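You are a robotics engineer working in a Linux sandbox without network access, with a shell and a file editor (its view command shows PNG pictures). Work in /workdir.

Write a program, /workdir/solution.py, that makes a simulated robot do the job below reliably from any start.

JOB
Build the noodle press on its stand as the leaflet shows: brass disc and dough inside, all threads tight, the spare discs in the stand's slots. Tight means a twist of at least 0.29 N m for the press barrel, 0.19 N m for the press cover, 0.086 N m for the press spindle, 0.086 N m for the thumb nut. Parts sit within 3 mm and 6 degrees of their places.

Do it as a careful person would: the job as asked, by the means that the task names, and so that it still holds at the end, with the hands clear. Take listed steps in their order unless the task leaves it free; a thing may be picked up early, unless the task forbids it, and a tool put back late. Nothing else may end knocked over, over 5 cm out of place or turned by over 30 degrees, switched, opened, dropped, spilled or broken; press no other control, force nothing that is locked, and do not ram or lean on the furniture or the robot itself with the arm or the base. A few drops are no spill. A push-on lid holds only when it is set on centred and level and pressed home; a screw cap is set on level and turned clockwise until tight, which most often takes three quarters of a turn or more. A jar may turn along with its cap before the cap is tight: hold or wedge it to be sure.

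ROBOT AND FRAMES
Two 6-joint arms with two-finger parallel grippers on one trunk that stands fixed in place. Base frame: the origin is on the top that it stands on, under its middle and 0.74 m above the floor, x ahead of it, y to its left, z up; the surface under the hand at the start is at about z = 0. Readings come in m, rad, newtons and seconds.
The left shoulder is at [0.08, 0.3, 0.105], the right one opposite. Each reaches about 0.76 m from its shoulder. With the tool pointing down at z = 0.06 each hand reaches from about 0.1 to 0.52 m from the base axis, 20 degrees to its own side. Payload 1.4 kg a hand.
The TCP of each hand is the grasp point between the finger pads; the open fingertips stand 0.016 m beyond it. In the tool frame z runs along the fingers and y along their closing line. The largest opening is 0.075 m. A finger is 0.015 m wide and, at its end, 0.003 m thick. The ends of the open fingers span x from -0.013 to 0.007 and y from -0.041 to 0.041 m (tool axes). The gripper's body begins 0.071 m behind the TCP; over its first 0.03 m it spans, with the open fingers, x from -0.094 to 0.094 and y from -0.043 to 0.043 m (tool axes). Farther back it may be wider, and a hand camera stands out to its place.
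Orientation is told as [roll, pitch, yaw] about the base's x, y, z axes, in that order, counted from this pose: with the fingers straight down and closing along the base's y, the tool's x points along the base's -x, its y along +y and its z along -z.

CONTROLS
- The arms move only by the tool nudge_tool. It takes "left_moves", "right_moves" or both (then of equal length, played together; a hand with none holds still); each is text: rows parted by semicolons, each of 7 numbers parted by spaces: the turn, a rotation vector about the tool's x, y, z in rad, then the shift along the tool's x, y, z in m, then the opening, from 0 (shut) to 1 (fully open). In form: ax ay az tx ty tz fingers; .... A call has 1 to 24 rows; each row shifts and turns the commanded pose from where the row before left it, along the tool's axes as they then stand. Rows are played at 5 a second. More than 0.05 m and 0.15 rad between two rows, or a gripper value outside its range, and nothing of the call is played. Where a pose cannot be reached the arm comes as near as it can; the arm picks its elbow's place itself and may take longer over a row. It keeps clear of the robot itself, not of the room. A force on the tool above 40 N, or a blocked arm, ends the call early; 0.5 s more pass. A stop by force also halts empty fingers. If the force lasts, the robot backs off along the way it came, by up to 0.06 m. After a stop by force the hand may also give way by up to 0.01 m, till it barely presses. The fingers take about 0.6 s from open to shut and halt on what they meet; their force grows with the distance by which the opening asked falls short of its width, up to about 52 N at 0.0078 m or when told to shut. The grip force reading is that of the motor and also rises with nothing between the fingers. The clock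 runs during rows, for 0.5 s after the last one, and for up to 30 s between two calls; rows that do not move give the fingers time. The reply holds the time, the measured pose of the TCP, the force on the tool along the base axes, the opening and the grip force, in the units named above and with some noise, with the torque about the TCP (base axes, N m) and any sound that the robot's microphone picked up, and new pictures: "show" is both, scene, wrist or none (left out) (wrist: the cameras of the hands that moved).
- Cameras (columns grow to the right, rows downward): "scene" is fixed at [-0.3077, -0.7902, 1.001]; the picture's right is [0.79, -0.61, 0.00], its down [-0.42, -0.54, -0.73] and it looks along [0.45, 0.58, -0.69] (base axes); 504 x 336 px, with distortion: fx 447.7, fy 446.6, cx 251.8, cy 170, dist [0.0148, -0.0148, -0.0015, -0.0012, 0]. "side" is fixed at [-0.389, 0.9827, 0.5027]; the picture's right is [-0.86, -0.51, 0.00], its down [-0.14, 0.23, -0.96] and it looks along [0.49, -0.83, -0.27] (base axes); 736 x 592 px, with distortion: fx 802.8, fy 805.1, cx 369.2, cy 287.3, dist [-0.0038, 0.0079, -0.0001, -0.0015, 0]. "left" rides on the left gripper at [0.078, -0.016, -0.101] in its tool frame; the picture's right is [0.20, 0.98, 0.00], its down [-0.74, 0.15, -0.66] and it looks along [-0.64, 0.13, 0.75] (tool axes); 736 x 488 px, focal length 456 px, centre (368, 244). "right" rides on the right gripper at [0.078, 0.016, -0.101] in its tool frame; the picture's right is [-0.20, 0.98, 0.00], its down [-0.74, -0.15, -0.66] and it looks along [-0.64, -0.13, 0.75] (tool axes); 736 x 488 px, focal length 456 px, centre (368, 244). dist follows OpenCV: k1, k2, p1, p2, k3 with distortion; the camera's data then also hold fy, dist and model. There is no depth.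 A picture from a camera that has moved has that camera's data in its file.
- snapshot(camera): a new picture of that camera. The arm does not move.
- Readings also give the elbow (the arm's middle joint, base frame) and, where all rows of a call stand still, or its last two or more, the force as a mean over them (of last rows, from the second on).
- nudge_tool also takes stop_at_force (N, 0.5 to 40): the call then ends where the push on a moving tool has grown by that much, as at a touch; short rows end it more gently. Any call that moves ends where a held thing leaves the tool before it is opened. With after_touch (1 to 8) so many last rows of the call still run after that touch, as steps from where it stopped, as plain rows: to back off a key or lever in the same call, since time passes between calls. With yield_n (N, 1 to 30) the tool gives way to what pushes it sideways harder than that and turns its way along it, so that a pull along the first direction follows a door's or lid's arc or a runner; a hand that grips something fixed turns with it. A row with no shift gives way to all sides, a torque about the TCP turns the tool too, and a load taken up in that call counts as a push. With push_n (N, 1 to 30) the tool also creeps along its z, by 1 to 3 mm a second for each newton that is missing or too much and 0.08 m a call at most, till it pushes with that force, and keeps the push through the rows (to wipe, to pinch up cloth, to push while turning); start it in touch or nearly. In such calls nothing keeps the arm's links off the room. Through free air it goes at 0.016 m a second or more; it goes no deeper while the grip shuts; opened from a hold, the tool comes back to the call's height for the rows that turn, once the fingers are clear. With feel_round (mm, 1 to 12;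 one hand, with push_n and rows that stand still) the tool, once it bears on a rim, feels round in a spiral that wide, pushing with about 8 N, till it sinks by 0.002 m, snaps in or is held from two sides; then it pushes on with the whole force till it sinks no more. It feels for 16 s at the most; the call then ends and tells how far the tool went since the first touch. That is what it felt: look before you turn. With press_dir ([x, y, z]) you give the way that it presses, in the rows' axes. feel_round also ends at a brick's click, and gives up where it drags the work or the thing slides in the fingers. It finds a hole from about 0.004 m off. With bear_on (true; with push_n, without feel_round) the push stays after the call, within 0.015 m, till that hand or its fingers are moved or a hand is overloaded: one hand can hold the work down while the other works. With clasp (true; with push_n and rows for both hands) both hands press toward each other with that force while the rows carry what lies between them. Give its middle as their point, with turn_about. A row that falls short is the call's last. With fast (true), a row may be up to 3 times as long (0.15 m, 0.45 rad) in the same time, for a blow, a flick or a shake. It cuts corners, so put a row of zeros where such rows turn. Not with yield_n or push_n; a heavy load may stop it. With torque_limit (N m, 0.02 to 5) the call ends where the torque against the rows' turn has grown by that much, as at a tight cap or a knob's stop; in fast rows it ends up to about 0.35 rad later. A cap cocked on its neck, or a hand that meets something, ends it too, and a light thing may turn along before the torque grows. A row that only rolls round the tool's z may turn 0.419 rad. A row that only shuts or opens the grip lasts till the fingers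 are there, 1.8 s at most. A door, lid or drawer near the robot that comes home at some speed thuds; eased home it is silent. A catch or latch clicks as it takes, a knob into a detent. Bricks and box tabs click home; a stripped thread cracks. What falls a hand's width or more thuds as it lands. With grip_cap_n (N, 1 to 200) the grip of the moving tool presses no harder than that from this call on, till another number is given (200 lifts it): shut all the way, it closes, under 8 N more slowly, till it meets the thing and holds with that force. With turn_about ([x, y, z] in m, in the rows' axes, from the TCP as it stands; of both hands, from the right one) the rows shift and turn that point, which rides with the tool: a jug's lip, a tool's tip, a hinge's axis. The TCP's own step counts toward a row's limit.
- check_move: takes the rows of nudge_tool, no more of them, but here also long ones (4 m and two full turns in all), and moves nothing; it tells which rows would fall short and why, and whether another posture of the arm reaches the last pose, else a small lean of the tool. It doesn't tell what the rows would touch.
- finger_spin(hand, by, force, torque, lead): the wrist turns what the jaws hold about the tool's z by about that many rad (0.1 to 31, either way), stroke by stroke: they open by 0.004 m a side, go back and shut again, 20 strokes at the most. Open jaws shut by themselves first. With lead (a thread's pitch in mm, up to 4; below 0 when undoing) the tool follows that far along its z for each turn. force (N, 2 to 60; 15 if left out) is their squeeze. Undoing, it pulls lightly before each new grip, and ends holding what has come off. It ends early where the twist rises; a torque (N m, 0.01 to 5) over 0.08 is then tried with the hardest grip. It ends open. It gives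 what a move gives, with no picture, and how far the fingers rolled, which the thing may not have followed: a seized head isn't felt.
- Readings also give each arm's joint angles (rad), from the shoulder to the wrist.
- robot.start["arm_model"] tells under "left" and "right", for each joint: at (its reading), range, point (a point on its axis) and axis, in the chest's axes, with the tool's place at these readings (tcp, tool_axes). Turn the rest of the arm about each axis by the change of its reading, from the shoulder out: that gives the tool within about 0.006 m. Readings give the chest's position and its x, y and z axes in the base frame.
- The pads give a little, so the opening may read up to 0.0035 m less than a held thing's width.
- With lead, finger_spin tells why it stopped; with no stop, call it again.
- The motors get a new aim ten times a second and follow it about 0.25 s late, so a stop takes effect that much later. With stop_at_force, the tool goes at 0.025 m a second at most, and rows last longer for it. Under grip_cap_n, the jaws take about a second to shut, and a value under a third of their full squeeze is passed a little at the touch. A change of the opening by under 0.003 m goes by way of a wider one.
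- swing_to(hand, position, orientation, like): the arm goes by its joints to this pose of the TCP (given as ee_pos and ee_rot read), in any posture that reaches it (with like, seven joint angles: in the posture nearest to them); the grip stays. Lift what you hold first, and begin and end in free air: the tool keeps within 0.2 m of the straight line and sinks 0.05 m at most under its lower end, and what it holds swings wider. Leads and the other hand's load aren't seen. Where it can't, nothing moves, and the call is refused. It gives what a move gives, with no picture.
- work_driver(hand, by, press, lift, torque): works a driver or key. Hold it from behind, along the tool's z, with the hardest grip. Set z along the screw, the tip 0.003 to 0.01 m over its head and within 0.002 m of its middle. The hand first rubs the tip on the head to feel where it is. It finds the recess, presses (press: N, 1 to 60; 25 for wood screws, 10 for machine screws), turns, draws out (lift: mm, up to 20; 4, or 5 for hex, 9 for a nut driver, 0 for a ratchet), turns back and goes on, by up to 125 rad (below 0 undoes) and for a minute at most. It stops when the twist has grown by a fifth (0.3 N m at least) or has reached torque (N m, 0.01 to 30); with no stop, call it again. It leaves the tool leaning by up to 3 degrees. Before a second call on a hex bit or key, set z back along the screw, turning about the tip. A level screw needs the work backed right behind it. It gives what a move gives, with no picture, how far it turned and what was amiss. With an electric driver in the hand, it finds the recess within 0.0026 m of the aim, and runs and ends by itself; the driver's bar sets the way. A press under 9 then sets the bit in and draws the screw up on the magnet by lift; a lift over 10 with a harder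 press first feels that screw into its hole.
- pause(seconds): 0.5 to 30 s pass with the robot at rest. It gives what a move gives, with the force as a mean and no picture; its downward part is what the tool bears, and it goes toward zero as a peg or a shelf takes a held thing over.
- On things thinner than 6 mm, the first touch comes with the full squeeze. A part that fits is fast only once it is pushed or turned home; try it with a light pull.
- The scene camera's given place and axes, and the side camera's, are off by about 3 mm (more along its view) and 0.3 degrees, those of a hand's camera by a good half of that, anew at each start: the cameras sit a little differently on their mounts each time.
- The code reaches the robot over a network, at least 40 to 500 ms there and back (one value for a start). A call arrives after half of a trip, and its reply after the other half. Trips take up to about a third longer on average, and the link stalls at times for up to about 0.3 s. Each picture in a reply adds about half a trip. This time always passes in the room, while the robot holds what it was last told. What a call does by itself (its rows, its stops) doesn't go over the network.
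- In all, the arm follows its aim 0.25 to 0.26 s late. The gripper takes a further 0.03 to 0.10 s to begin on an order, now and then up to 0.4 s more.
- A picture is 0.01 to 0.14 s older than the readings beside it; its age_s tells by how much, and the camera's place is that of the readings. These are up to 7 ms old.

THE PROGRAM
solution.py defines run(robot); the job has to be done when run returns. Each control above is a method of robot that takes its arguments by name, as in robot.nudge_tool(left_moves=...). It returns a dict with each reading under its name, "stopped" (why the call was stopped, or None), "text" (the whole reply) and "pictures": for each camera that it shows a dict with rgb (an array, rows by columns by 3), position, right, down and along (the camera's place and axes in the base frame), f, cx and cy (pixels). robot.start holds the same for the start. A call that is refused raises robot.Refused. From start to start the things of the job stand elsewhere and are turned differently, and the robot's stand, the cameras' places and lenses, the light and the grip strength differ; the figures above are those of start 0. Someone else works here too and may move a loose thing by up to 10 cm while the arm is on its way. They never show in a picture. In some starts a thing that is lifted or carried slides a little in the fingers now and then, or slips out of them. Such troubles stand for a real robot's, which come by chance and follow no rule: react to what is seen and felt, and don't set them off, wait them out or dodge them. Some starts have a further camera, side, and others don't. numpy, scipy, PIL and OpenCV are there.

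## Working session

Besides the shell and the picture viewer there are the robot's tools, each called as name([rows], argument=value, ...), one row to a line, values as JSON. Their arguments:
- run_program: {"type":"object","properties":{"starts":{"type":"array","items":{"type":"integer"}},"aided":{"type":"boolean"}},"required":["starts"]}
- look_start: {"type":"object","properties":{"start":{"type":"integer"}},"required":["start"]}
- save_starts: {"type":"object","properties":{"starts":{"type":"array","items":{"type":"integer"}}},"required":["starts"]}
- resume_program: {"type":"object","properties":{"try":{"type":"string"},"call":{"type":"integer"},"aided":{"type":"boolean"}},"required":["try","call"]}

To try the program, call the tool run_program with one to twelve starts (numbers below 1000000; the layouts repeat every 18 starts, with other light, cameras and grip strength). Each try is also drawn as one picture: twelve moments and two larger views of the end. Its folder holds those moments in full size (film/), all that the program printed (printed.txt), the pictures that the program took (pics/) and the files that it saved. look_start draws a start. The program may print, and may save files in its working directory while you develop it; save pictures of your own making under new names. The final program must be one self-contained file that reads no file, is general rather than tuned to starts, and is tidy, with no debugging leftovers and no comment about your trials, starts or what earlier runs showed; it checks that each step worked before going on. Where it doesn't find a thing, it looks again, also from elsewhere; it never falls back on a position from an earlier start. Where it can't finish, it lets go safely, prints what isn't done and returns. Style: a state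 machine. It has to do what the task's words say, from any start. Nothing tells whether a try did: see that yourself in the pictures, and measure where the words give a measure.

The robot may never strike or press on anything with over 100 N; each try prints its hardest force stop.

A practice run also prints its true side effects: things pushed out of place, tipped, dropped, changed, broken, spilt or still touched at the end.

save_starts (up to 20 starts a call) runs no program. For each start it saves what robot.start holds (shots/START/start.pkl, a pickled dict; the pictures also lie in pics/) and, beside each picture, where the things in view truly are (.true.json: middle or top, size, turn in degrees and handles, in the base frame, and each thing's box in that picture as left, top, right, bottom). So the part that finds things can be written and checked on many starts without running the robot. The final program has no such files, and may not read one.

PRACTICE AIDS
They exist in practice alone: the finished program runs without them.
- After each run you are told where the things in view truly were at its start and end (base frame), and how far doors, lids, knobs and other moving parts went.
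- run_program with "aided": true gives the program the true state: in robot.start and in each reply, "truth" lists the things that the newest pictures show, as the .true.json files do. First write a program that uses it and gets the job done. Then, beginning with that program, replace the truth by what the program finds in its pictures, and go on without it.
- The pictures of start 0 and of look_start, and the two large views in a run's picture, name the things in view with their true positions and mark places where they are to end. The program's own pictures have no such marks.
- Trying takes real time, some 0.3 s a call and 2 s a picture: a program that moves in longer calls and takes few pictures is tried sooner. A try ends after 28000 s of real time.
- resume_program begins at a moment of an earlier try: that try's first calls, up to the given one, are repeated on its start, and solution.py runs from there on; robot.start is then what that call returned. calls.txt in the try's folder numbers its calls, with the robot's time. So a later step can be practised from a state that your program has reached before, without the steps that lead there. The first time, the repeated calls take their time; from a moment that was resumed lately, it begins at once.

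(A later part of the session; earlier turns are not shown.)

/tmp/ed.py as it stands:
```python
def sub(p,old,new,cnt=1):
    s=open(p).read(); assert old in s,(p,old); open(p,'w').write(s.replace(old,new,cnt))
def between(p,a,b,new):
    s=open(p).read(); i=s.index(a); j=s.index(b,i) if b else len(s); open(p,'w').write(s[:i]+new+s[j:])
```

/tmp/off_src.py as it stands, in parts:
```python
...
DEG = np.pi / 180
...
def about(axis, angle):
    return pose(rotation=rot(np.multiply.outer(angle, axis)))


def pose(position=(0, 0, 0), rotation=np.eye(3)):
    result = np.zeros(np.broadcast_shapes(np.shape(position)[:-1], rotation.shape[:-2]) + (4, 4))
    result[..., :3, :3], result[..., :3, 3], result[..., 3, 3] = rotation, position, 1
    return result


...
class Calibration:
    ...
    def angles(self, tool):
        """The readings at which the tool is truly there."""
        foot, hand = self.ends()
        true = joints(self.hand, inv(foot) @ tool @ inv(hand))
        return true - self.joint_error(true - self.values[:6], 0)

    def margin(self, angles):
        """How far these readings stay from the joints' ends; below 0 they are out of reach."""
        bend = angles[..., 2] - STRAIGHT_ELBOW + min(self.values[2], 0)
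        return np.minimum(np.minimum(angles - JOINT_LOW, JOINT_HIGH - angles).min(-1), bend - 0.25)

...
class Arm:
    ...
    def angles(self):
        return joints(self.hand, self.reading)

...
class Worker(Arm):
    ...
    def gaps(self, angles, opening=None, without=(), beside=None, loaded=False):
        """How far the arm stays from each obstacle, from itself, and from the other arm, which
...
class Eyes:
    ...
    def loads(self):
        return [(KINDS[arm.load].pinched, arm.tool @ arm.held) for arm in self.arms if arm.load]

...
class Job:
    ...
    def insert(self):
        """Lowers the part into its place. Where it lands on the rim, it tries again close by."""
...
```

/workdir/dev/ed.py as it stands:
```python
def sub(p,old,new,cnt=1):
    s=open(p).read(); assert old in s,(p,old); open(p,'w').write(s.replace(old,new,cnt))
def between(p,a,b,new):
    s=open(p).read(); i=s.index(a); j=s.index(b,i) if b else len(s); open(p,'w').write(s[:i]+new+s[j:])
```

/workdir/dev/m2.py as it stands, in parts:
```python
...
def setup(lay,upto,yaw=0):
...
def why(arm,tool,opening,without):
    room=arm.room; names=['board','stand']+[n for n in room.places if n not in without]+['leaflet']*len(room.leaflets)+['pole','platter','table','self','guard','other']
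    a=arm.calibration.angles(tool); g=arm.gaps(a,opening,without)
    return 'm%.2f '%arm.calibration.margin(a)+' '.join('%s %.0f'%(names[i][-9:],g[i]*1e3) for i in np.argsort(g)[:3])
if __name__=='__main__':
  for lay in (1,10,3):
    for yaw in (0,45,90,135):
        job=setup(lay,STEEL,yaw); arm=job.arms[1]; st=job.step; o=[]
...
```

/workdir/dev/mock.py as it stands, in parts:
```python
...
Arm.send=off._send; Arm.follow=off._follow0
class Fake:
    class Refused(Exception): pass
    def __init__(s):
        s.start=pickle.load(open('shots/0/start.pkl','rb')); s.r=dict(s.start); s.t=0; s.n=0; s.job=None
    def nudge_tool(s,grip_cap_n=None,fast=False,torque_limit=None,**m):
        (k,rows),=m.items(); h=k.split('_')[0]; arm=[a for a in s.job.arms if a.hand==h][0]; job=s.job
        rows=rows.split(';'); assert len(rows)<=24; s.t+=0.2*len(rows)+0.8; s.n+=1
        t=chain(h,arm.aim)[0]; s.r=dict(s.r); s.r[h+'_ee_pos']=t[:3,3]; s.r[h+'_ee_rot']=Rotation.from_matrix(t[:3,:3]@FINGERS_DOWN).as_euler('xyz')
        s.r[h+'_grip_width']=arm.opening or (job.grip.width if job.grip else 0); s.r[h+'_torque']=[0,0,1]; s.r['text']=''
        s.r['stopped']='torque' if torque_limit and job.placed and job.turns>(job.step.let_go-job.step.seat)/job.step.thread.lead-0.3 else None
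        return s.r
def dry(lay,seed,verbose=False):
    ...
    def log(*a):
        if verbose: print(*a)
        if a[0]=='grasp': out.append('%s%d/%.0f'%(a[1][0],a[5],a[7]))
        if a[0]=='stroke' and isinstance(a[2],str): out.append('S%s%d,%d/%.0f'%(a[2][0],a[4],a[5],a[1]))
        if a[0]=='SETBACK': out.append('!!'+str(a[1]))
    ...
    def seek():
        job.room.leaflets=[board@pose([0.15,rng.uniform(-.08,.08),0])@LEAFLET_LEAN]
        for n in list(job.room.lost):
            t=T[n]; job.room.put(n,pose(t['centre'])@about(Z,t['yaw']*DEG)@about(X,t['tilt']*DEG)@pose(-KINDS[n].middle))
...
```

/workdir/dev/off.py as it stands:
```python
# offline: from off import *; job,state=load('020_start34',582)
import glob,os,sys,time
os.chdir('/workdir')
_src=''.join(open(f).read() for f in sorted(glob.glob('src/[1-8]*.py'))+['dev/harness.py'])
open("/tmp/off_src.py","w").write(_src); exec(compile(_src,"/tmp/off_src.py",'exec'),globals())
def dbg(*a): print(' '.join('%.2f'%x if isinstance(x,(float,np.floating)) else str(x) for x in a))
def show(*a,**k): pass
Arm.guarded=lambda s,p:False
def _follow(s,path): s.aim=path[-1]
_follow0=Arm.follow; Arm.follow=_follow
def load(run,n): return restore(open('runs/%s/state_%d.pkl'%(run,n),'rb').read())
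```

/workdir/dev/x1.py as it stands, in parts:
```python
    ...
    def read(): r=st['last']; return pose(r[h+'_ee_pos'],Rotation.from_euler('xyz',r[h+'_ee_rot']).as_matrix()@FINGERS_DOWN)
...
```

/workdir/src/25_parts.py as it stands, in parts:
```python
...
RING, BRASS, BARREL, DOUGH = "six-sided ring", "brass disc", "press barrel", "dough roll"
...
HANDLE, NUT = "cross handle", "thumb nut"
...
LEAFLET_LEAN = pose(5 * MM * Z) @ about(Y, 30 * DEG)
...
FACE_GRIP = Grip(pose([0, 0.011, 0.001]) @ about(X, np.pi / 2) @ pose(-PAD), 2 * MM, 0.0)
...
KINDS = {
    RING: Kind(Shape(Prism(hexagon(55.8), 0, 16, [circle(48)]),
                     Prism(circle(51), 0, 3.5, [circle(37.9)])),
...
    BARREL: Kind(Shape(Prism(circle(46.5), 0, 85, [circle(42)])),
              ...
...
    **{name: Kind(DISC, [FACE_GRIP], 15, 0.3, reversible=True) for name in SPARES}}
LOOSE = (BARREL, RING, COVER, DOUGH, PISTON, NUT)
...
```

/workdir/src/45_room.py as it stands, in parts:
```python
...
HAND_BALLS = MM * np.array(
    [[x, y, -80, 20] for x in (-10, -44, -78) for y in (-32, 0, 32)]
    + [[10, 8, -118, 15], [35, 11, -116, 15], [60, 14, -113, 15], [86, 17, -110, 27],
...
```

View /workdir/v/a.png

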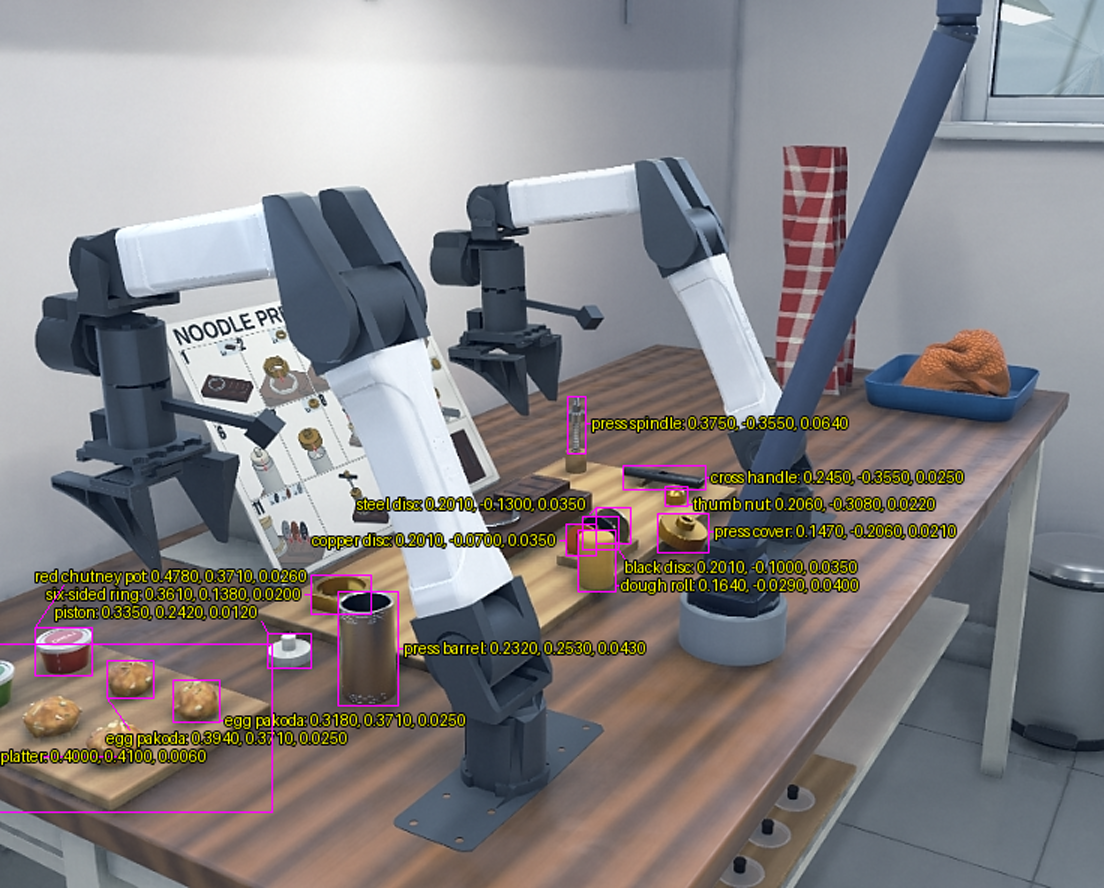

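```bash
cd /workdir/dev && sed -i "s/    L=T\['noodle press leaflet'\]; room.leaflets=.*/    room.leaflets=[board@pose([0.15,0,0])@LEAFLET_LEAN]/" m2.py && python3 m2.py
```

```text
1 0 30: m0.69 thumb nut -7 s spindle 6 ss handle 9 | 45: m0.92 ss handle -1 s spindle 7 stand 12 | 60: m0.69 lack disc -1 board 2 stand 10
1 45 30: m0.69 ss handle -18 thumb nut -7 s spindle 6 | 45: m0.92 ss handle -5 s spindle 7 stand 12 | 60: m0.69 lack disc -1 board 2 ss handle 6
1 90 30: m0.69 ss handle -21 thumb nut -7 s spindle 6 | 45: m0.92 ss handle -3 s spindle 7 stand 12 | 60: m0.69 lack disc -1 board 2 stand 10
1 135 30: m0.69 thumb nut -7 ss handle -2 s spindle 6 | 45: m0.92 s spindle 7 ss handle 11 stand 12 | 60: m0.69 lack disc -1 board 2 stand 10
10 0 30: m0.93 s spindle 7 thumb nut 9 ss handle 10 | 45: m0.67 s spindle 7 ss handle 10 stand 12 | 60: m0.39 lack disc -1 board 2 stand 10
10 45 30: m0.93 ss handle -18 s spindle 7 thumb nut 9 | 45: m0.67 ss handle -5 s spindle 7 stand 12 | 60: m0.39 lack disc -1 board 2 ss handle 6
10 90 30: m0.93 ss handle -21 s spindle 7 thumb nut 9 | 45: m0.67 ss handle -3 s spindle 7 stand 12 | 60: m0.39 lack disc -1 board 2 stand 10
10 135 30: m0.93 ss handle -2 s spindle 7 thumb nut 9 | 45: m0.67 s spindle 7 ss handle 11 stand 12 | 60: m0.39 lack disc -1 board 2 stand 10
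3 0 30: m0.76 thumb nut -7 s spindle 6 ss handle 9 | 45: m0.90 ss handle -2 s spindle 7 stand 12 | 60: m0.65 lack disc -1 board 2 stand 10
3 45 30: m0.76 ss handle -18 thumb nut -7 s spindle 6 | 45: m0.90 ss handle -5 s spindle 7 stand 12 | 60: m0.65 lack disc -1 board 2 ss handle 6
3 90 30: m0.76 ss handle -21 thumb nut -7 s spindle 6 | 45: m0.90 ss handle -3 s spindle 7 stand 12 | 60: m0.65 lack disc -1 board 2 stand 10
3 135 30: m0.76 thumb nut -7 ss handle -2 s spindle 6 | 45: m0.90 s spindle 7 ss handle 11 stand 12 | 60: m0.65 lack disc -1 board 2 stand 10
```

```bash
cd /workdir && python3 - <<'EOF'
import sys; sys.path.insert(0,'dev')
from ed import *
sub('src/45_room.py','''[[x, y, -80, 20] for x in (-10, -44, -78) for y in (-32, 0, 32)]''','''[[x, y, -81, 14] for x in (-6, -31, -57, -82) for y in (-31, 0, 31)]''')
sub('src/25_parts.py','[FACE_GRIP], 15, 0.3, reversible','[FACE_GRIP], 15, 0.3, turns=72, reversible')
sub('dev/m2.py','20<p<70','42<p<62'); sub('dev/m2.py','(1,10,3)','(1,)');  sub('dev/m2.py','(0,45,90,135)','(0,20,45,65,90,110)')
EOF
cd dev; python3 m2.py; cat > m3.py <<'EOF'
from m2 import *
for lay,name in ((17,DOUGH),(9,NUT),(3,NUT)):
    job=setup(lay,name); k=KINDS[name]; pl=job.room.places[name]; print(lay,name,pl[:3,3],job.room.board[:3,3])
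    for arm in job.arms:
        r=[]
        for gi,g in enumerate(k.grips):
            T=pl@k.tools[gi]; a=arm.calibration.angles(T); m=arm.calibration.margin(a); gp=arm.gaps(a,g.opening,[name]).min(1)
            i=np.minimum(m*0.05,gp).argmax(); r.append((min(m[i]*.05,gp[i]),gi,why(arm,T[i],g.opening,[name])))
        print(arm.hand,*['%d: %s |'%x[1:] for x in sorted(r)[::-1][:3]])
EOF
python3 m3.py
```

```text
1 0 45: m0.92 ss handle -1 stand 12 s spindle 13 | 50: m0.84 ss handle 3 lack disc 10 stand 11 | 55: m0.77 lack disc 3 stand 10 ss handle 10 | 60: m0.69 lack disc -1 board 2 stand 10
1 20 45: m0.92 ss handle -0 stand 12 s spindle 13 | 50: m0.84 ss handle 2 lack disc 10 stand 11 | 55: m0.77 lack disc 3 ss handle 7 stand 10 | 60: m0.69 lack disc -1 board 2 ss handle 9
1 45 45: m0.92 ss handle -5 stand 12 s spindle 13 | 50: m0.84 ss handle 0 lack disc 10 stand 11 | 55: m0.77 lack disc 3 ss handle 4 stand 10 | 60: m0.69 lack disc -1 board 2 ss handle 8
1 65 45: m0.92 ss handle -4 stand 12 s spindle 13 | 50: m0.84 ss handle 1 lack disc 10 stand 11 | 55: m0.77 lack disc 3 ss handle 6 stand 10 | 60: m0.69 lack disc -1 board 2 stand 10
1 90 45: m0.92 ss handle -3 stand 12 s spindle 13 | 50: m0.84 ss handle 8 lack disc 10 stand 11 | 55: m0.77 lack disc 3 stand 10 ss handle 11 | 60: m0.69 lack disc -1 board 2 stand 10
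1 110 45: m0.92 ss handle 7 stand 12 s spindle 13 | 50: m0.84 lack disc 10 stand 11 ss handle 12 | 55: m0.77 lack disc 3 stand 10 board 16 | 60: m0.69 lack disc -1 board 2 stand 10
17 dough roll [0.52 0.15 0.  ] [ 0.34 -0.1   0.  ]
left 12: m0.61 platter 21 table 24 leaflet 24 | 11: m0.86 leaflet 17 board 35 table 37 | 2: m0.33 leaflet 20 piston 28 board 33 |
right 12: m-0.04 leaflet 2 board 13 table 24 | 11: m-0.11 leaflet -1 board 31 table 37 | 13: m0.42 board -8 leaflet 1 table 4 |
9 thumb nut [ 0.4  -0.43  0.02] [ 0.29 -0.1   0.  ]
left 16: m-0.43 board -19 table -19 stand -13 | 15: m-0.50 table -23 board -15 stand 5 | 21: m-0.25 other -28 board -27 stand -26 |
right 21: m0.33 table 7 board 14 leaflet 94 | 20: m0.89 table 6 board 8 leaflet 62 | 19: m0.65 table 6 board 10 leaflet 49 |
3 thumb nut [0.41 0.04 0.01] [0.29 0.   0.  ]
left 10: m0.71 stand 2 ess cover 4 leaflet 4 | 9: m0.64 stand 2 leaflet 4 ess cover 5 | 11: m0.78 leaflet 2 stand 3 board 6 |
right 10: m0.79 stand 3 leaflet 4 board 6 | 11: m0.87 stand 2 leaflet 4 board 6 | 9: m0.44 stand 2 leaflet 4 board 5 |
```

```bash
cd /workdir && grep -n "turns=72" src/25_parts.py | cut -c1-80; grep -n "81, 14" src/45_room.py; cat > dev/lf.py <<'EOF'
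from off import *
L={}
for f in glob.glob('runs/018*/log.pkl'):
    s=int(f.split('start')[1].split('/')[0])%18
    for l in pickle.load(open(f,'rb'))[0]:
        t=l['truth'].get('noodle press leaflet')
        if t: L[s]=(t['centre'][0],t['centre'][1],t['yaw'])
for d in glob.glob('runs/02[0-9]*'):
    fs=glob.glob(d+'/state_*.pkl')
    if fs:
        t=pickle.loads(zlib.decompress(open(max(fs,key=os.path.getsize),'rb').read()))[-1].get('noodle press leaflet')
        if t: L[int(d.split('start')[1])%18]=(t['centre'][0],t['centre'][1],t['yaw'])
print(sorted(L)); open('dev/leaflets.py','w').write('LEAFLETS=%r\n'%L)
EOF
cd dev; python3 lf.py; python3 - <<'EOF'
from ed import *
sub('mock.py','class Fake:','''from leaflets import LEAFLETS
def leaflet(lay,board):
    x,y,a=LEAFLETS.get(lay,(board[0,3]+0.26,board[1,3],-90)); return [pose([x,y,0])@about(Z,(a+90)*DEG)@pose([-0.104,0,0])@LEAFLET_LEAN]
class Fake:''')
sub('mock.py','[board@pose([0.15,rng.uniform(-.08,.08),0])@LEAFLET_LEAN]','leaflet(lay,board)')
sub('m2.py','[board@pose([0.15,0,0])@LEAFLET_LEAN]','leaflet(lay,board)')
EOF
export OMP_NUM_THREADS=1 OPENBLAS_NUM_THREADS=1; (python3 mock.py "[1,3,11,13]" 0 & sleep 2; python3 mock.py "[10,17,16,14]" 0; wait) 2>&1 | tail -20 | cut -c1-330
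```

```text
116:    **{name: Kind(DISC, [FACE_GRIP], 15, 0.3, turns=72, reversible=True) for
70:    [[x, y, -81, 14] for x in (-6, -31, -57, -82) for y in (-31, 0, 31)]
[0, 1, 2, 3, 4, 5, 6, 7, 8, 9, 10, 11, 12, 13, 15, 16, 17]
10 9 |rin r0/2 |dis r15/1 |bar r15/0 Sr22,140/2 |rol r22/1 |pis r37/1 |cov r22/1 Sr29,119/2 |spi r37/0 Sr59,110/3 |han sq3 r37/1 |nut r37/1 Sr59,119/3 |dis !!no hand can take the steel disc !!no hand can take the steel disc !!no hand can take the steel disc !!no hand can take the steel disc !!no hand can take the steel disc !!no
1 11 |rin l14/2 |dis l15/1 |bar l22/0 Sl29,130/2 |rol l29/1 |pis r37/1 |cov l22/1 Sl37,130/2 |spi r45/0 Sl52,110/3 |han sq3 r45/2 |nut r45/1 W1 Sl59,110/3 |dis l19/2 |dis l19/1 |dis r19/1 !!no clear way for the left arm r19/1 !!no clear way for the right arm !!no clear way for the right arm !!no clear way for the right arm !!no 
17 12 |rin l21/1 |dis r15/1 |bar r15/0 Sr22,130/2 |rol l37/1 |pis l29/1 |cov r22/1 Sr29,130/2 |spi r37/0 Sr51,110/3 |han sq3 r15/7 r45/3 |nut r9/2 Sr51,110/3 |dis r24/1 |dis r19/0 |dis r19/0 1175s cpu50
16 12 |rin r8/1 |dis r15/1 |bar l29/0 Sr29,130/2 |rol r29/1 |pis r22/1 |cov r22/1 Sr37,130/2 |spi r37/0 Sr51,110/3 |han sq3 r15/7 r45/3 |nut r37/1 Sr51,110/3 |dis r24/1 |dis r19/0 |dis r19/0 1169s cpu56
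3 10 |rin r7/1 |dis l4/2 |bar l15/0 Sr30,140/2 |rol r30/1 |pis l22/1 |cov r22/2 Sr37,140/2 |spi r29/0 Sr59,119/2 |han sq3 r19/6 l37/2 |nut l45/3 Sr51,119/3 |dis l14/1 |dis r14/1 !!no clear way for the right arm !!no clear way for the right arm !!no clear way for the right arm !!no clear way for the right arm !!no clear way for t
14 9 |rin r22/1 |dis l15/1 |bar l26/1 W1 Sr29,119/2 |rol r30/1 |pis l29/1 |cov r22/2 Sr37,119/2 |spi r37/0 Sr59,119/3 |han sq3 r15/7 r45/2 |nut r45/2 Sl59,110/3 |dis !!no hand can take the steel disc !!no hand can take the steel disc !!no hand can take the steel disc !!no hand can take the steel disc !!no hand can take the steel
11 9 |rin r15/2 |dis l15/1 |bar l22/0 Sl45,130/2 |rol r30/1 |pis r45/1 |cov r22/1 Sr37,119/2 |spi r37/0 Sl59,110/3 |han sq3 r15/7 r45/2 |nut l45/1 W1 Sl59,110/3 |dis !!no hand can take the steel disc !!no hand can take the steel disc !!no hand can take the steel disc !!no hand can take the steel disc !!no hand can take the steel
13 12 |rin l22/1 |dis r15/1 |bar r15/0 Sr22,130/2 |rol r22/1 |pis r29/1 |cov r21/2 Sr29,130/2 |spi r37/0 Sr51,110/2 |han sq3 r29/3 |nut r37/2 Sr51,110/3 |dis r24/1 |dis r24/0 |dis r24/0 1145s cpu34
```

```bash
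cd /workdir; ls; wc -l src/*.py; cat mk.sh
```

```text
__pycache__
dev
dm.py
mk.sh
mont.py
pics
runs
sent.pkl
shots
solution.py
src
src_old
src_old2
src_old3
start0
tools_truth.py
v
   85 src/10_geom.py
  162 src/20_shapes.py
  120 src/25_parts.py
  210 src/30_vision.py
   36 src/35_fingers.py
  122 src/40_kin.py
   84 src/45_room.py
  215 src/50_arm.py
  141 src/55_hand.py
  119 src/60_find.py
  201 src/65_eyes.py
  193 src/68_plan.py
  360 src/70_job.py
    3 src/90_run.py
 2051 total
#!/bin/bash
# mk.sh experiment.py [state.pkl]
cd /workdir
cat src/[1-8]*.py dev/harness.py > solution.py
if [ -n "$2" ]; then python3 -c "
import base64,zlib,sys
print('STATE=%r'%base64.b64encode(open('$2','rb').read()).decode())" >> solution.py; fi
for f in $1; do cat dev/$f.py >> solution.py; done
python3 -m py_compile solution.py
```

```bash
cd /workdir; cat src/10_geom.py src/20_shapes.py src/25_parts.py
```

```text
from contextlib import suppress
from copy import copy
from functools import lru_cache, partial
from typing import NamedTuple

import cv2
import numpy as np
from numpy.linalg import inv, norm
from scipy.spatial.transform import Rotation

MM = 0.001
DEG = np.pi / 180
X, Y, Z = np.eye(3)
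SIDE = {"left": 1, "right": -1}


# ---------------------------------------------------------------------------------------------
# Poses (4 x 4 matrices) and twists (a shift and a turn about a pivot)
# ---------------------------------------------------------------------------------------------

def unit(v):
    return v / np.maximum(norm(v, axis=-1, keepdims=True), 1e-12)


def rot(vector):
    vector = np.array(vector, float)
    return Rotation.from_rotvec(vector.reshape(-1, 3)).as_matrix().reshape(vector.shape + (3,))


def rotvec(matrix):
    return Rotation.from_matrix(matrix[:3, :3]).as_rotvec()


def about(axis, angle):
    return pose(rotation=rot(np.multiply.outer(angle, axis)))


def pose(position=(0, 0, 0), rotation=np.eye(3)):
    result = np.zeros(np.broadcast_shapes(np.shape(position)[:-1], rotation.shape[:-2]) + (4, 4))
    result[..., :3, :3], result[..., :3, 3], result[..., 3, 3] = rotation, position, 1
    return result


def apply(t, points):
    shift = t[..., None, :3, 3] if np.ndim(points) > 1 else t[..., :3, 3]
    return points @ t[..., :3, :3].swapaxes(-1, -2) + shift


def shifted(t, shift):
    return pose(shift) @ t


def turn_about(pivot, vector):
    r = rot(vector)
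    return pose(pivot - r @ pivot, r)


def twisted(t, twist, pivot):
    return pose(twist[..., :3]) @ turn_about(pivot, twist[..., 3:]) @ t


def twist_between(a, b, pivot=None):
    pivot = a[:3, 3] if pivot is None else pivot
    step = b @ inv(a)
    return np.r_[apply(step, pivot) - pivot, rotvec(step)]


def turn_onto(a, b):
    """The shortest turn that takes direction a to direction b."""
    axis = np.cross(a, b)
    return unit(axis) * np.arctan2(norm(axis), a @ b)


def wrap(angle, period=2 * np.pi):
    return (angle + period / 2) % period - period / 2


def tilt(place):
    return np.arccos(np.clip(place[2, 2], -1, 1))


def heading(v):
    return np.arctan2(v[..., 1], v[..., 0])


# ---------------------------------------------------------------------------------------------
# Shapes: everything is a stack of upright prisms, given in millimetres
# ---------------------------------------------------------------------------------------------

ROUND = 12  # an outline with so many corners stands for a circle


def circle(diameter, x=0, y=0, corners=40):
    angles = np.arange(corners) * 2 * np.pi / corners
    return (np.c_[np.cos(angles), np.sin(angles)] * diameter / 2 + [x, y]) * MM


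def hexagon(flats, x=0, y=0):
    return circle(flats / np.cos(30 * DEG), x, y, 6)


def rectangle(length, width, x=0, y=0):
    return (np.array([[1, 1], [-1, 1], [-1, -1], [1, -1]]) * [length / 2, width / 2] + [x, y]) * MM


def side_normals(outline):
    along = unit(np.roll(outline, -1, 0) - outline)
    return np.c_[along[:, 1], -along[:, 0]]


def distance_beside(outline, points):
    if len(outline) >= ROUND:
        centre = outline.mean(0)
        return norm(points[..., :2] - centre, axis=-1) - norm(outline[0] - centre)
    normals = side_normals(outline)
    return (points[..., :2] @ normals.T - (normals * outline).sum(1)).max(-1)


def span_inside(outline, grow, points, rays):
    """Where along each ray it enters and leaves a convex outline."""
    normals = side_normals(outline)
    room = (normals * outline).sum(1) + grow - points[:, :2] @ normals.T
    speed = rays[:, :2] @ normals.T + 1e-12
    cut = room / speed
    return np.where(speed < 0, cut, -np.inf).max(1), np.where(speed > 0, cut, np.inf).min(1)


class Prism:
    """A convex outline with convex holes, drawn out between two heights."""

    def __init__(self, outline, low, high, holes=(), bevel=0.0, spacing=2.0, rims=(True, True)):
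        self.outline, self.holes = outline, holes
        self.low, self.high, self.bevel = low * MM, high * MM, bevel * MM
        self.spacing, self.rims = spacing * MM, rims
        self.corners = np.array([[*corner, z] for z in (self.low, self.high) for corner in outline])

    def edges(self):
        """Rows of point, tangent, the two face normals, bevel and sharpness along all edges."""
        rows = []

        def add(a, b, face, other, bevel, sharp):
            count = max(1, round(norm(b - a) / self.spacing))
            for part in (np.arange(count) + 0.5) / count:
                rows.append([*(a + part * (b - a)), *unit(b - a), *face, *other, bevel, sharp])

        for outline, way in [(self.outline, 1)] + [(hole, -1) for hole in self.holes]:
            faces = np.c_[way * side_normals(outline), np.zeros(len(outline))]
            bevel = self.bevel if way > 0 else 0
            for i, (a, b) in enumerate(zip(outline, np.roll(outline, -1, 0))):
                for z, face, drawn in zip((self.low, self.high), (-Z, Z), self.rims):
                    if drawn:
                        add(np.r_[a, z], np.r_[b, z], face, faces[i], bevel, bevel < 5 * MM)
                if way > 0:
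                    sharp = len(outline) < ROUND
                    add(np.r_[a, self.low + bevel], np.r_[a, self.high - bevel],
                        faces[i - 1], faces[i], bevel * sharp, sharp)
        return np.array(rows)

    def hides(self, points, eye):
        slack = 0.3 * self.bevel + 0.25 * MM
        rays = eye - points
        heights = np.array([[self.low + slack], [self.high - slack]])
        cuts = (heights - points[:, 2]) / (rays[:, 2] + 1e-12)
        enter, leave = span_inside(self.outline, -slack, points, rays)
        enter = np.maximum(np.maximum(enter, cuts.min(0)), 0)
        leave = np.minimum(np.minimum(leave, cuts.max(0)), 1)
        hidden = enter < leave
        for hole in self.holes:
            first, last = span_inside(hole, slack, points, rays)
            hidden &= (first > enter) | (last < leave)
        return hidden

    def distance(self, points):
        """About how far the points lie outside of it."""
        beside = distance_beside(self.outline, points)
        for hole in self.holes:
            beside = np.maximum(beside, -distance_beside(hole, points))
        over = np.maximum(self.low - points[..., 2], points[..., 2] - self.high)
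        return np.where((beside > 0) & (over > 0), np.hypot(beside, over), np.maximum(beside, over))


class Shape:
    def __init__(self, *prisms):
        self.prisms = prisms
        self.rows = np.vstack([prism.edges() for prism in prisms])

    def hides(self, points, eye):
        return np.any([prism.hides(points, eye) for prism in self.prisms], 0)

    def distance(self, points):
        return np.min([prism.distance(points) for prism in self.prisms], 0)

    def contour(self, eye):
        """Points and tangents of the edges that an eye sees, all in the shape's own frame."""
        rays = eye - self.rows[:, :3]
        one, two = (rays * self.rows[:, 6:9]).sum(1) > 0, (rays * self.rows[:, 9:12]).sum(1) > 0
        shown = (one != two) | (one & (self.rows[:, 13] > 0))
        rows, rays, border = self.rows[shown], rays[shown], (one != two)[shown]
        outward = unit(rows[:, 6:9] + rows[:, 9:12])
        grazing = unit(np.cross(rows[:, 3:6], rays))
        grazing *= np.sign((grazing * outward).sum(1))[:, None]
        bulge = np.where(border[:, None], grazing, outward) - np.sqrt(2) * outward
        points = rows[:, :3] + rows[:, 12:13] * bulge
        seen = ~self.hides(points, eye)
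        return points[seen], rows[seen, 3:6]


class Group:
    """Several shapes, each at its place, that count as one."""

    def __init__(self, members):
        self.members = members

    def contour(self, eye):
        found = []
        for index, (shape, place) in enumerate(self.members):
            points, tangents = shape.contour(apply(inv(place), eye))
            points, tangents = apply(place, points), tangents @ place[:3, :3].T
            seen = ~hidden(points, eye, self.members[:index] + self.members[index + 1:])
            found.append((points[seen], tangents[seen]))
        return [np.vstack(column) for column in zip(*found)]


def hidden(points, eye, things):
    """Which points lie behind any of these pairs of a shape and its place."""
    behind = np.zeros(len(points), bool)
    for shape, place in things:
        back = inv(place)
        behind[~behind] = shape.hides(apply(back, points[~behind]), apply(back, eye))
    return behind


class Wires:
    """Edges that are always in sight."""

    def __init__(self, lines):
        points, tangents = [], []
        for a, b in lines:
            count = int(norm(b - a) / MM) + 2
            points += [a + (b - a) * (i + 0.5) / count for i in range(count)]
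            tangents += [unit(b - a)] * count
        self.points, self.tangents = np.array(points), np.array(tangents)

    def contour(self, eye):
        return self.points, self.tangents


# ---------------------------------------------------------------------------------------------
# The things of the job
# ---------------------------------------------------------------------------------------------

RING, BRASS, BARREL, DOUGH = "six-sided ring", "brass disc", "press barrel", "dough roll"
PISTON, COVER, SPINDLE = "piston", "press cover", "press spindle"
HANDLE, NUT = "cross handle", "thumb nut"
STEEL, COPPER, BLACK = SPARES = "steel disc", "copper disc", "black disc"

# The board with its rack and the spindle's holder. Its frame lies on the table under its middle.
# The stand is loose on it; its frame lies on the floor of its socket.
BOARD = Shape(
    Prism(rectangle(259.6, 599.4), 1.5, 11.7, bevel=2, spacing=6),
    Prism(rectangle(53.7, 88.6, -89.8, 0), 12, 23.1, spacing=4),
    Prism(circle(27.6, 85, -255), 12, 40, [circle(12.9, 85, -255, 20)], spacing=4))
SLOT_Y = {STEEL: -67, COPPER: -97, BLACK: -127}
STAND = Shape(
    Prism(rectangle(110.2, 205.5, 0, -45), -24.6, 0, bevel=4.4, spacing=4),
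    Prism(circle(76.25), 0, 6.4, [hexagon(57.35)], spacing=3),
    Prism(rectangle(53.7, 88, 0, -97), 0, 10.7,
          [rectangle(41, 7.2, 0, y) for y in SLOT_Y.values()], spacing=4))
STAND_ON_BOARD = pose([0.04, 0.025, 0.038])
ON_EDGE = about(X, np.pi / 2) @ pose(-MM * Z)
LAID_OUT = {BRASS: pose([0.01, 0.165, 0.02]), SPINDLE: pose([0.085, -0.255, 0.012]),
            HANDLE: pose([-0.045, -0.255, 0.02]),
            **{name: pose([-0.089, y, 0.035]) @ ON_EDGE
               for name, y in ((STEEL, -0.03), (BLACK, 0), (COPPER, 0.03))}}

# What the hands keep away from: the table, the leaflet that leans behind the board, the room that
# the platter takes up beside the board, and the camera's pole between the arms.
TABLE = Shape(Prism(rectangle(3000, 3000), -100, 0, spacing=3000))
LEAFLET = Shape(Prism(rectangle(2, 420, 1), 0, 297, spacing=8))
LEAFLET_ROOM = Shape(Prism(rectangle(100, 430, 46), -20, 300, spacing=600))
LEAFLET_LEAN = pose(5 * MM * Z) @ about(Y, 30 * DEG)
PLATTER = Shape(Prism(rectangle(254, 170, 110, 510), 0, 13, spacing=300),
                Prism(rectangle(215, 130, 110, 510), 13, 42, spacing=300))
POLE = Shape(Prism(circle(110), 0, 45, spacing=500), Prism(circle(70), 45, 250, spacing=500))

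PAD = np.array([0, 0, 10]) * MM  # the point between the finger pads that takes a part's axis
FULL_OPENING = 0.075


class Grip(NamedTuple):
    """The tool's pose in a part's frame, the part's width there and how much it is disliked."""
    tool: np.ndarray
    width: float
    cost: float

    @property
    def opening(self):
        return min(self.width + 16 * MM, FULL_OPENING)

    def fits(self, width):
        return min(0.7 * self.width, self.width - 4.5 * MM) < width < self.width + 4.5 * MM


def side_grips(width, low, high, pitches):
    """Grips across a part's axis, the fingertips down to low or, from the other end, to high."""
    grips = []
    for pitch in np.array(pitches) * DEG:
        beyond = 6 * abs(np.cos(pitch)) + 7 * abs(np.sin(pitch))
        height = low + beyond if np.cos(pitch) >= 0 else high - beyond
        tool = pose(height * MM * Z) @ about(Y, np.pi - pitch) @ pose(-PAD)
        grips.append(Grip(tool, width * MM, 0.6 * abs(np.sin(pitch - 0.1))))
    return grips


class Kind:
    """A part's shape, the grips on it, its squeeze and weight in N, and the turns that leave it the
    same. A soft part has another shape while it is pinched."""

    def __init__(self, shape, grips, squeeze, weight, turns=24, reversible=False, pinched=None):
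        self.shape, self.grips, self.squeeze, self.weight = shape, grips, squeeze, weight
        self.pinched = pinched or shape
        self.middle = max(prism.high for prism in shape.prisms) / 2 * Z
        self.symmetries = about(Z, np.arange(turns) * 2 * np.pi / turns)
        if reversible:
            over = turn_about(self.middle, np.pi * X)
            self.symmetries = np.concatenate([self.symmetries, self.symmetries @ over])
        self.tools = np.array([self.symmetries @ grip.tool for grip in grips])
        rows, chosen = shape.rows, [0]
        points = rows[:, :3] - rows[:, 12:13] * rows[:, 9:12] * np.abs(rows[:, 8:9])
        for _ in range(29):
            chosen.append(norm(points[:, None] - points[chosen], axis=2).min(1).argmax())
        self.corners = points[chosen]


SLANTS = [-60, -45, -30, -20, -10, 0, 8, 15, 22, 30, 37, 45, 52, 60]
OVERTURNED = [120, 135, 150, 165, 180, 195, 210, 225, 240]
DISC = Shape(Prism(circle(46.2), 0, 2))
FACE_GRIP = Grip(pose([0, 0.011, 0.001]) @ about(X, np.pi / 2) @ pose(-PAD), 2 * MM, 0.0)
SQUARE = Prism(rectangle(8.4, 8.4), 83, 93, spacing=1)
KINDS = {
    RING: Kind(Shape(Prism(hexagon(55.8), 0, 16, [circle(48)]),
                     Prism(circle(51), 0, 3.5, [circle(37.9)])),
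               side_grips(56, 7.5, 14, SLANTS[1:-2] + OVERTURNED), 30, 1.0, turns=6),
    BRASS: Kind(DISC, side_grips(46, -1.5, 0, [0, 5, 10, 15]), 15, 0.3, reversible=True),
    BARREL: Kind(Shape(Prism(circle(46.5), 0, 85, [circle(42)])),
                 side_grips(47, 58, 0, SLANTS + [68, -68]), 45, 2.2, reversible=True),
    DOUGH: Kind(Shape(Prism(circle(38), 0, 56, bevel=6)),
                side_grips(38, 36, 0, SLANTS + [68]), 3.5, 0.8, reversible=True,
                pinched=Shape(Prism(circle(1) * [39.5, 33], 0, 56, bevel=6))),
    PISTON: Kind(Shape(Prism(circle(39.1), 1.5, 11.5), Prism(circle(12.4), 11.5, 24)),
                 side_grips(12, 13.5, 0, SLANTS) + side_grips(39, 2, 11, OVERTURNED), 20, 0.3),
    COVER: Kind(Shape(Prism(circle(56), 0, 16, bevel=0.6),
                      Prism(circle(21.1), 16, 25.7, [circle(12)], bevel=0.5, spacing=1)),
                side_grips(56, 3, 14, SLANTS + OVERTURNED), 40, 1.7),
    SPINDLE: Kind(Shape(Prism(circle(9.7), 0, 71), Prism(circle(24.3), 71, 83, spacing=1), SQUARE,
                        Prism(circle(6.1, corners=16), 93, 103, bevel=1, spacing=1)),
                  side_grips(24, 68, 0, SLANTS), 40, 0.9),
    HANDLE: Kind(Shape(Prism(rectangle(109.8, 20.1), 0, 10.1, [rectangle(10.2, 10.2)], bevel=3.8)),
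                 side_grips(20, 1, 0, SLANTS), 30, 0.3, turns=2, reversible=True),
    NUT: Kind(Shape(Prism(circle(26), 0, 12, [circle(7.5, corners=24)], bevel=0.5, spacing=1),
                    Prism(circle(25), 1.2, 19.3, bevel=9, rims=(False, True))),
              side_grips(26, 4, 14, SLANTS + OVERTURNED), 30, 0.5),
    **{name: Kind(DISC, [FACE_GRIP], 15, 0.3, turns=72, reversible=True) for name in SPARES}}
LOOSE = (BARREL, RING, COVER, DOUGH, PISTON, NUT)
INNER = (BRASS, DOUGH, PISTON)
```

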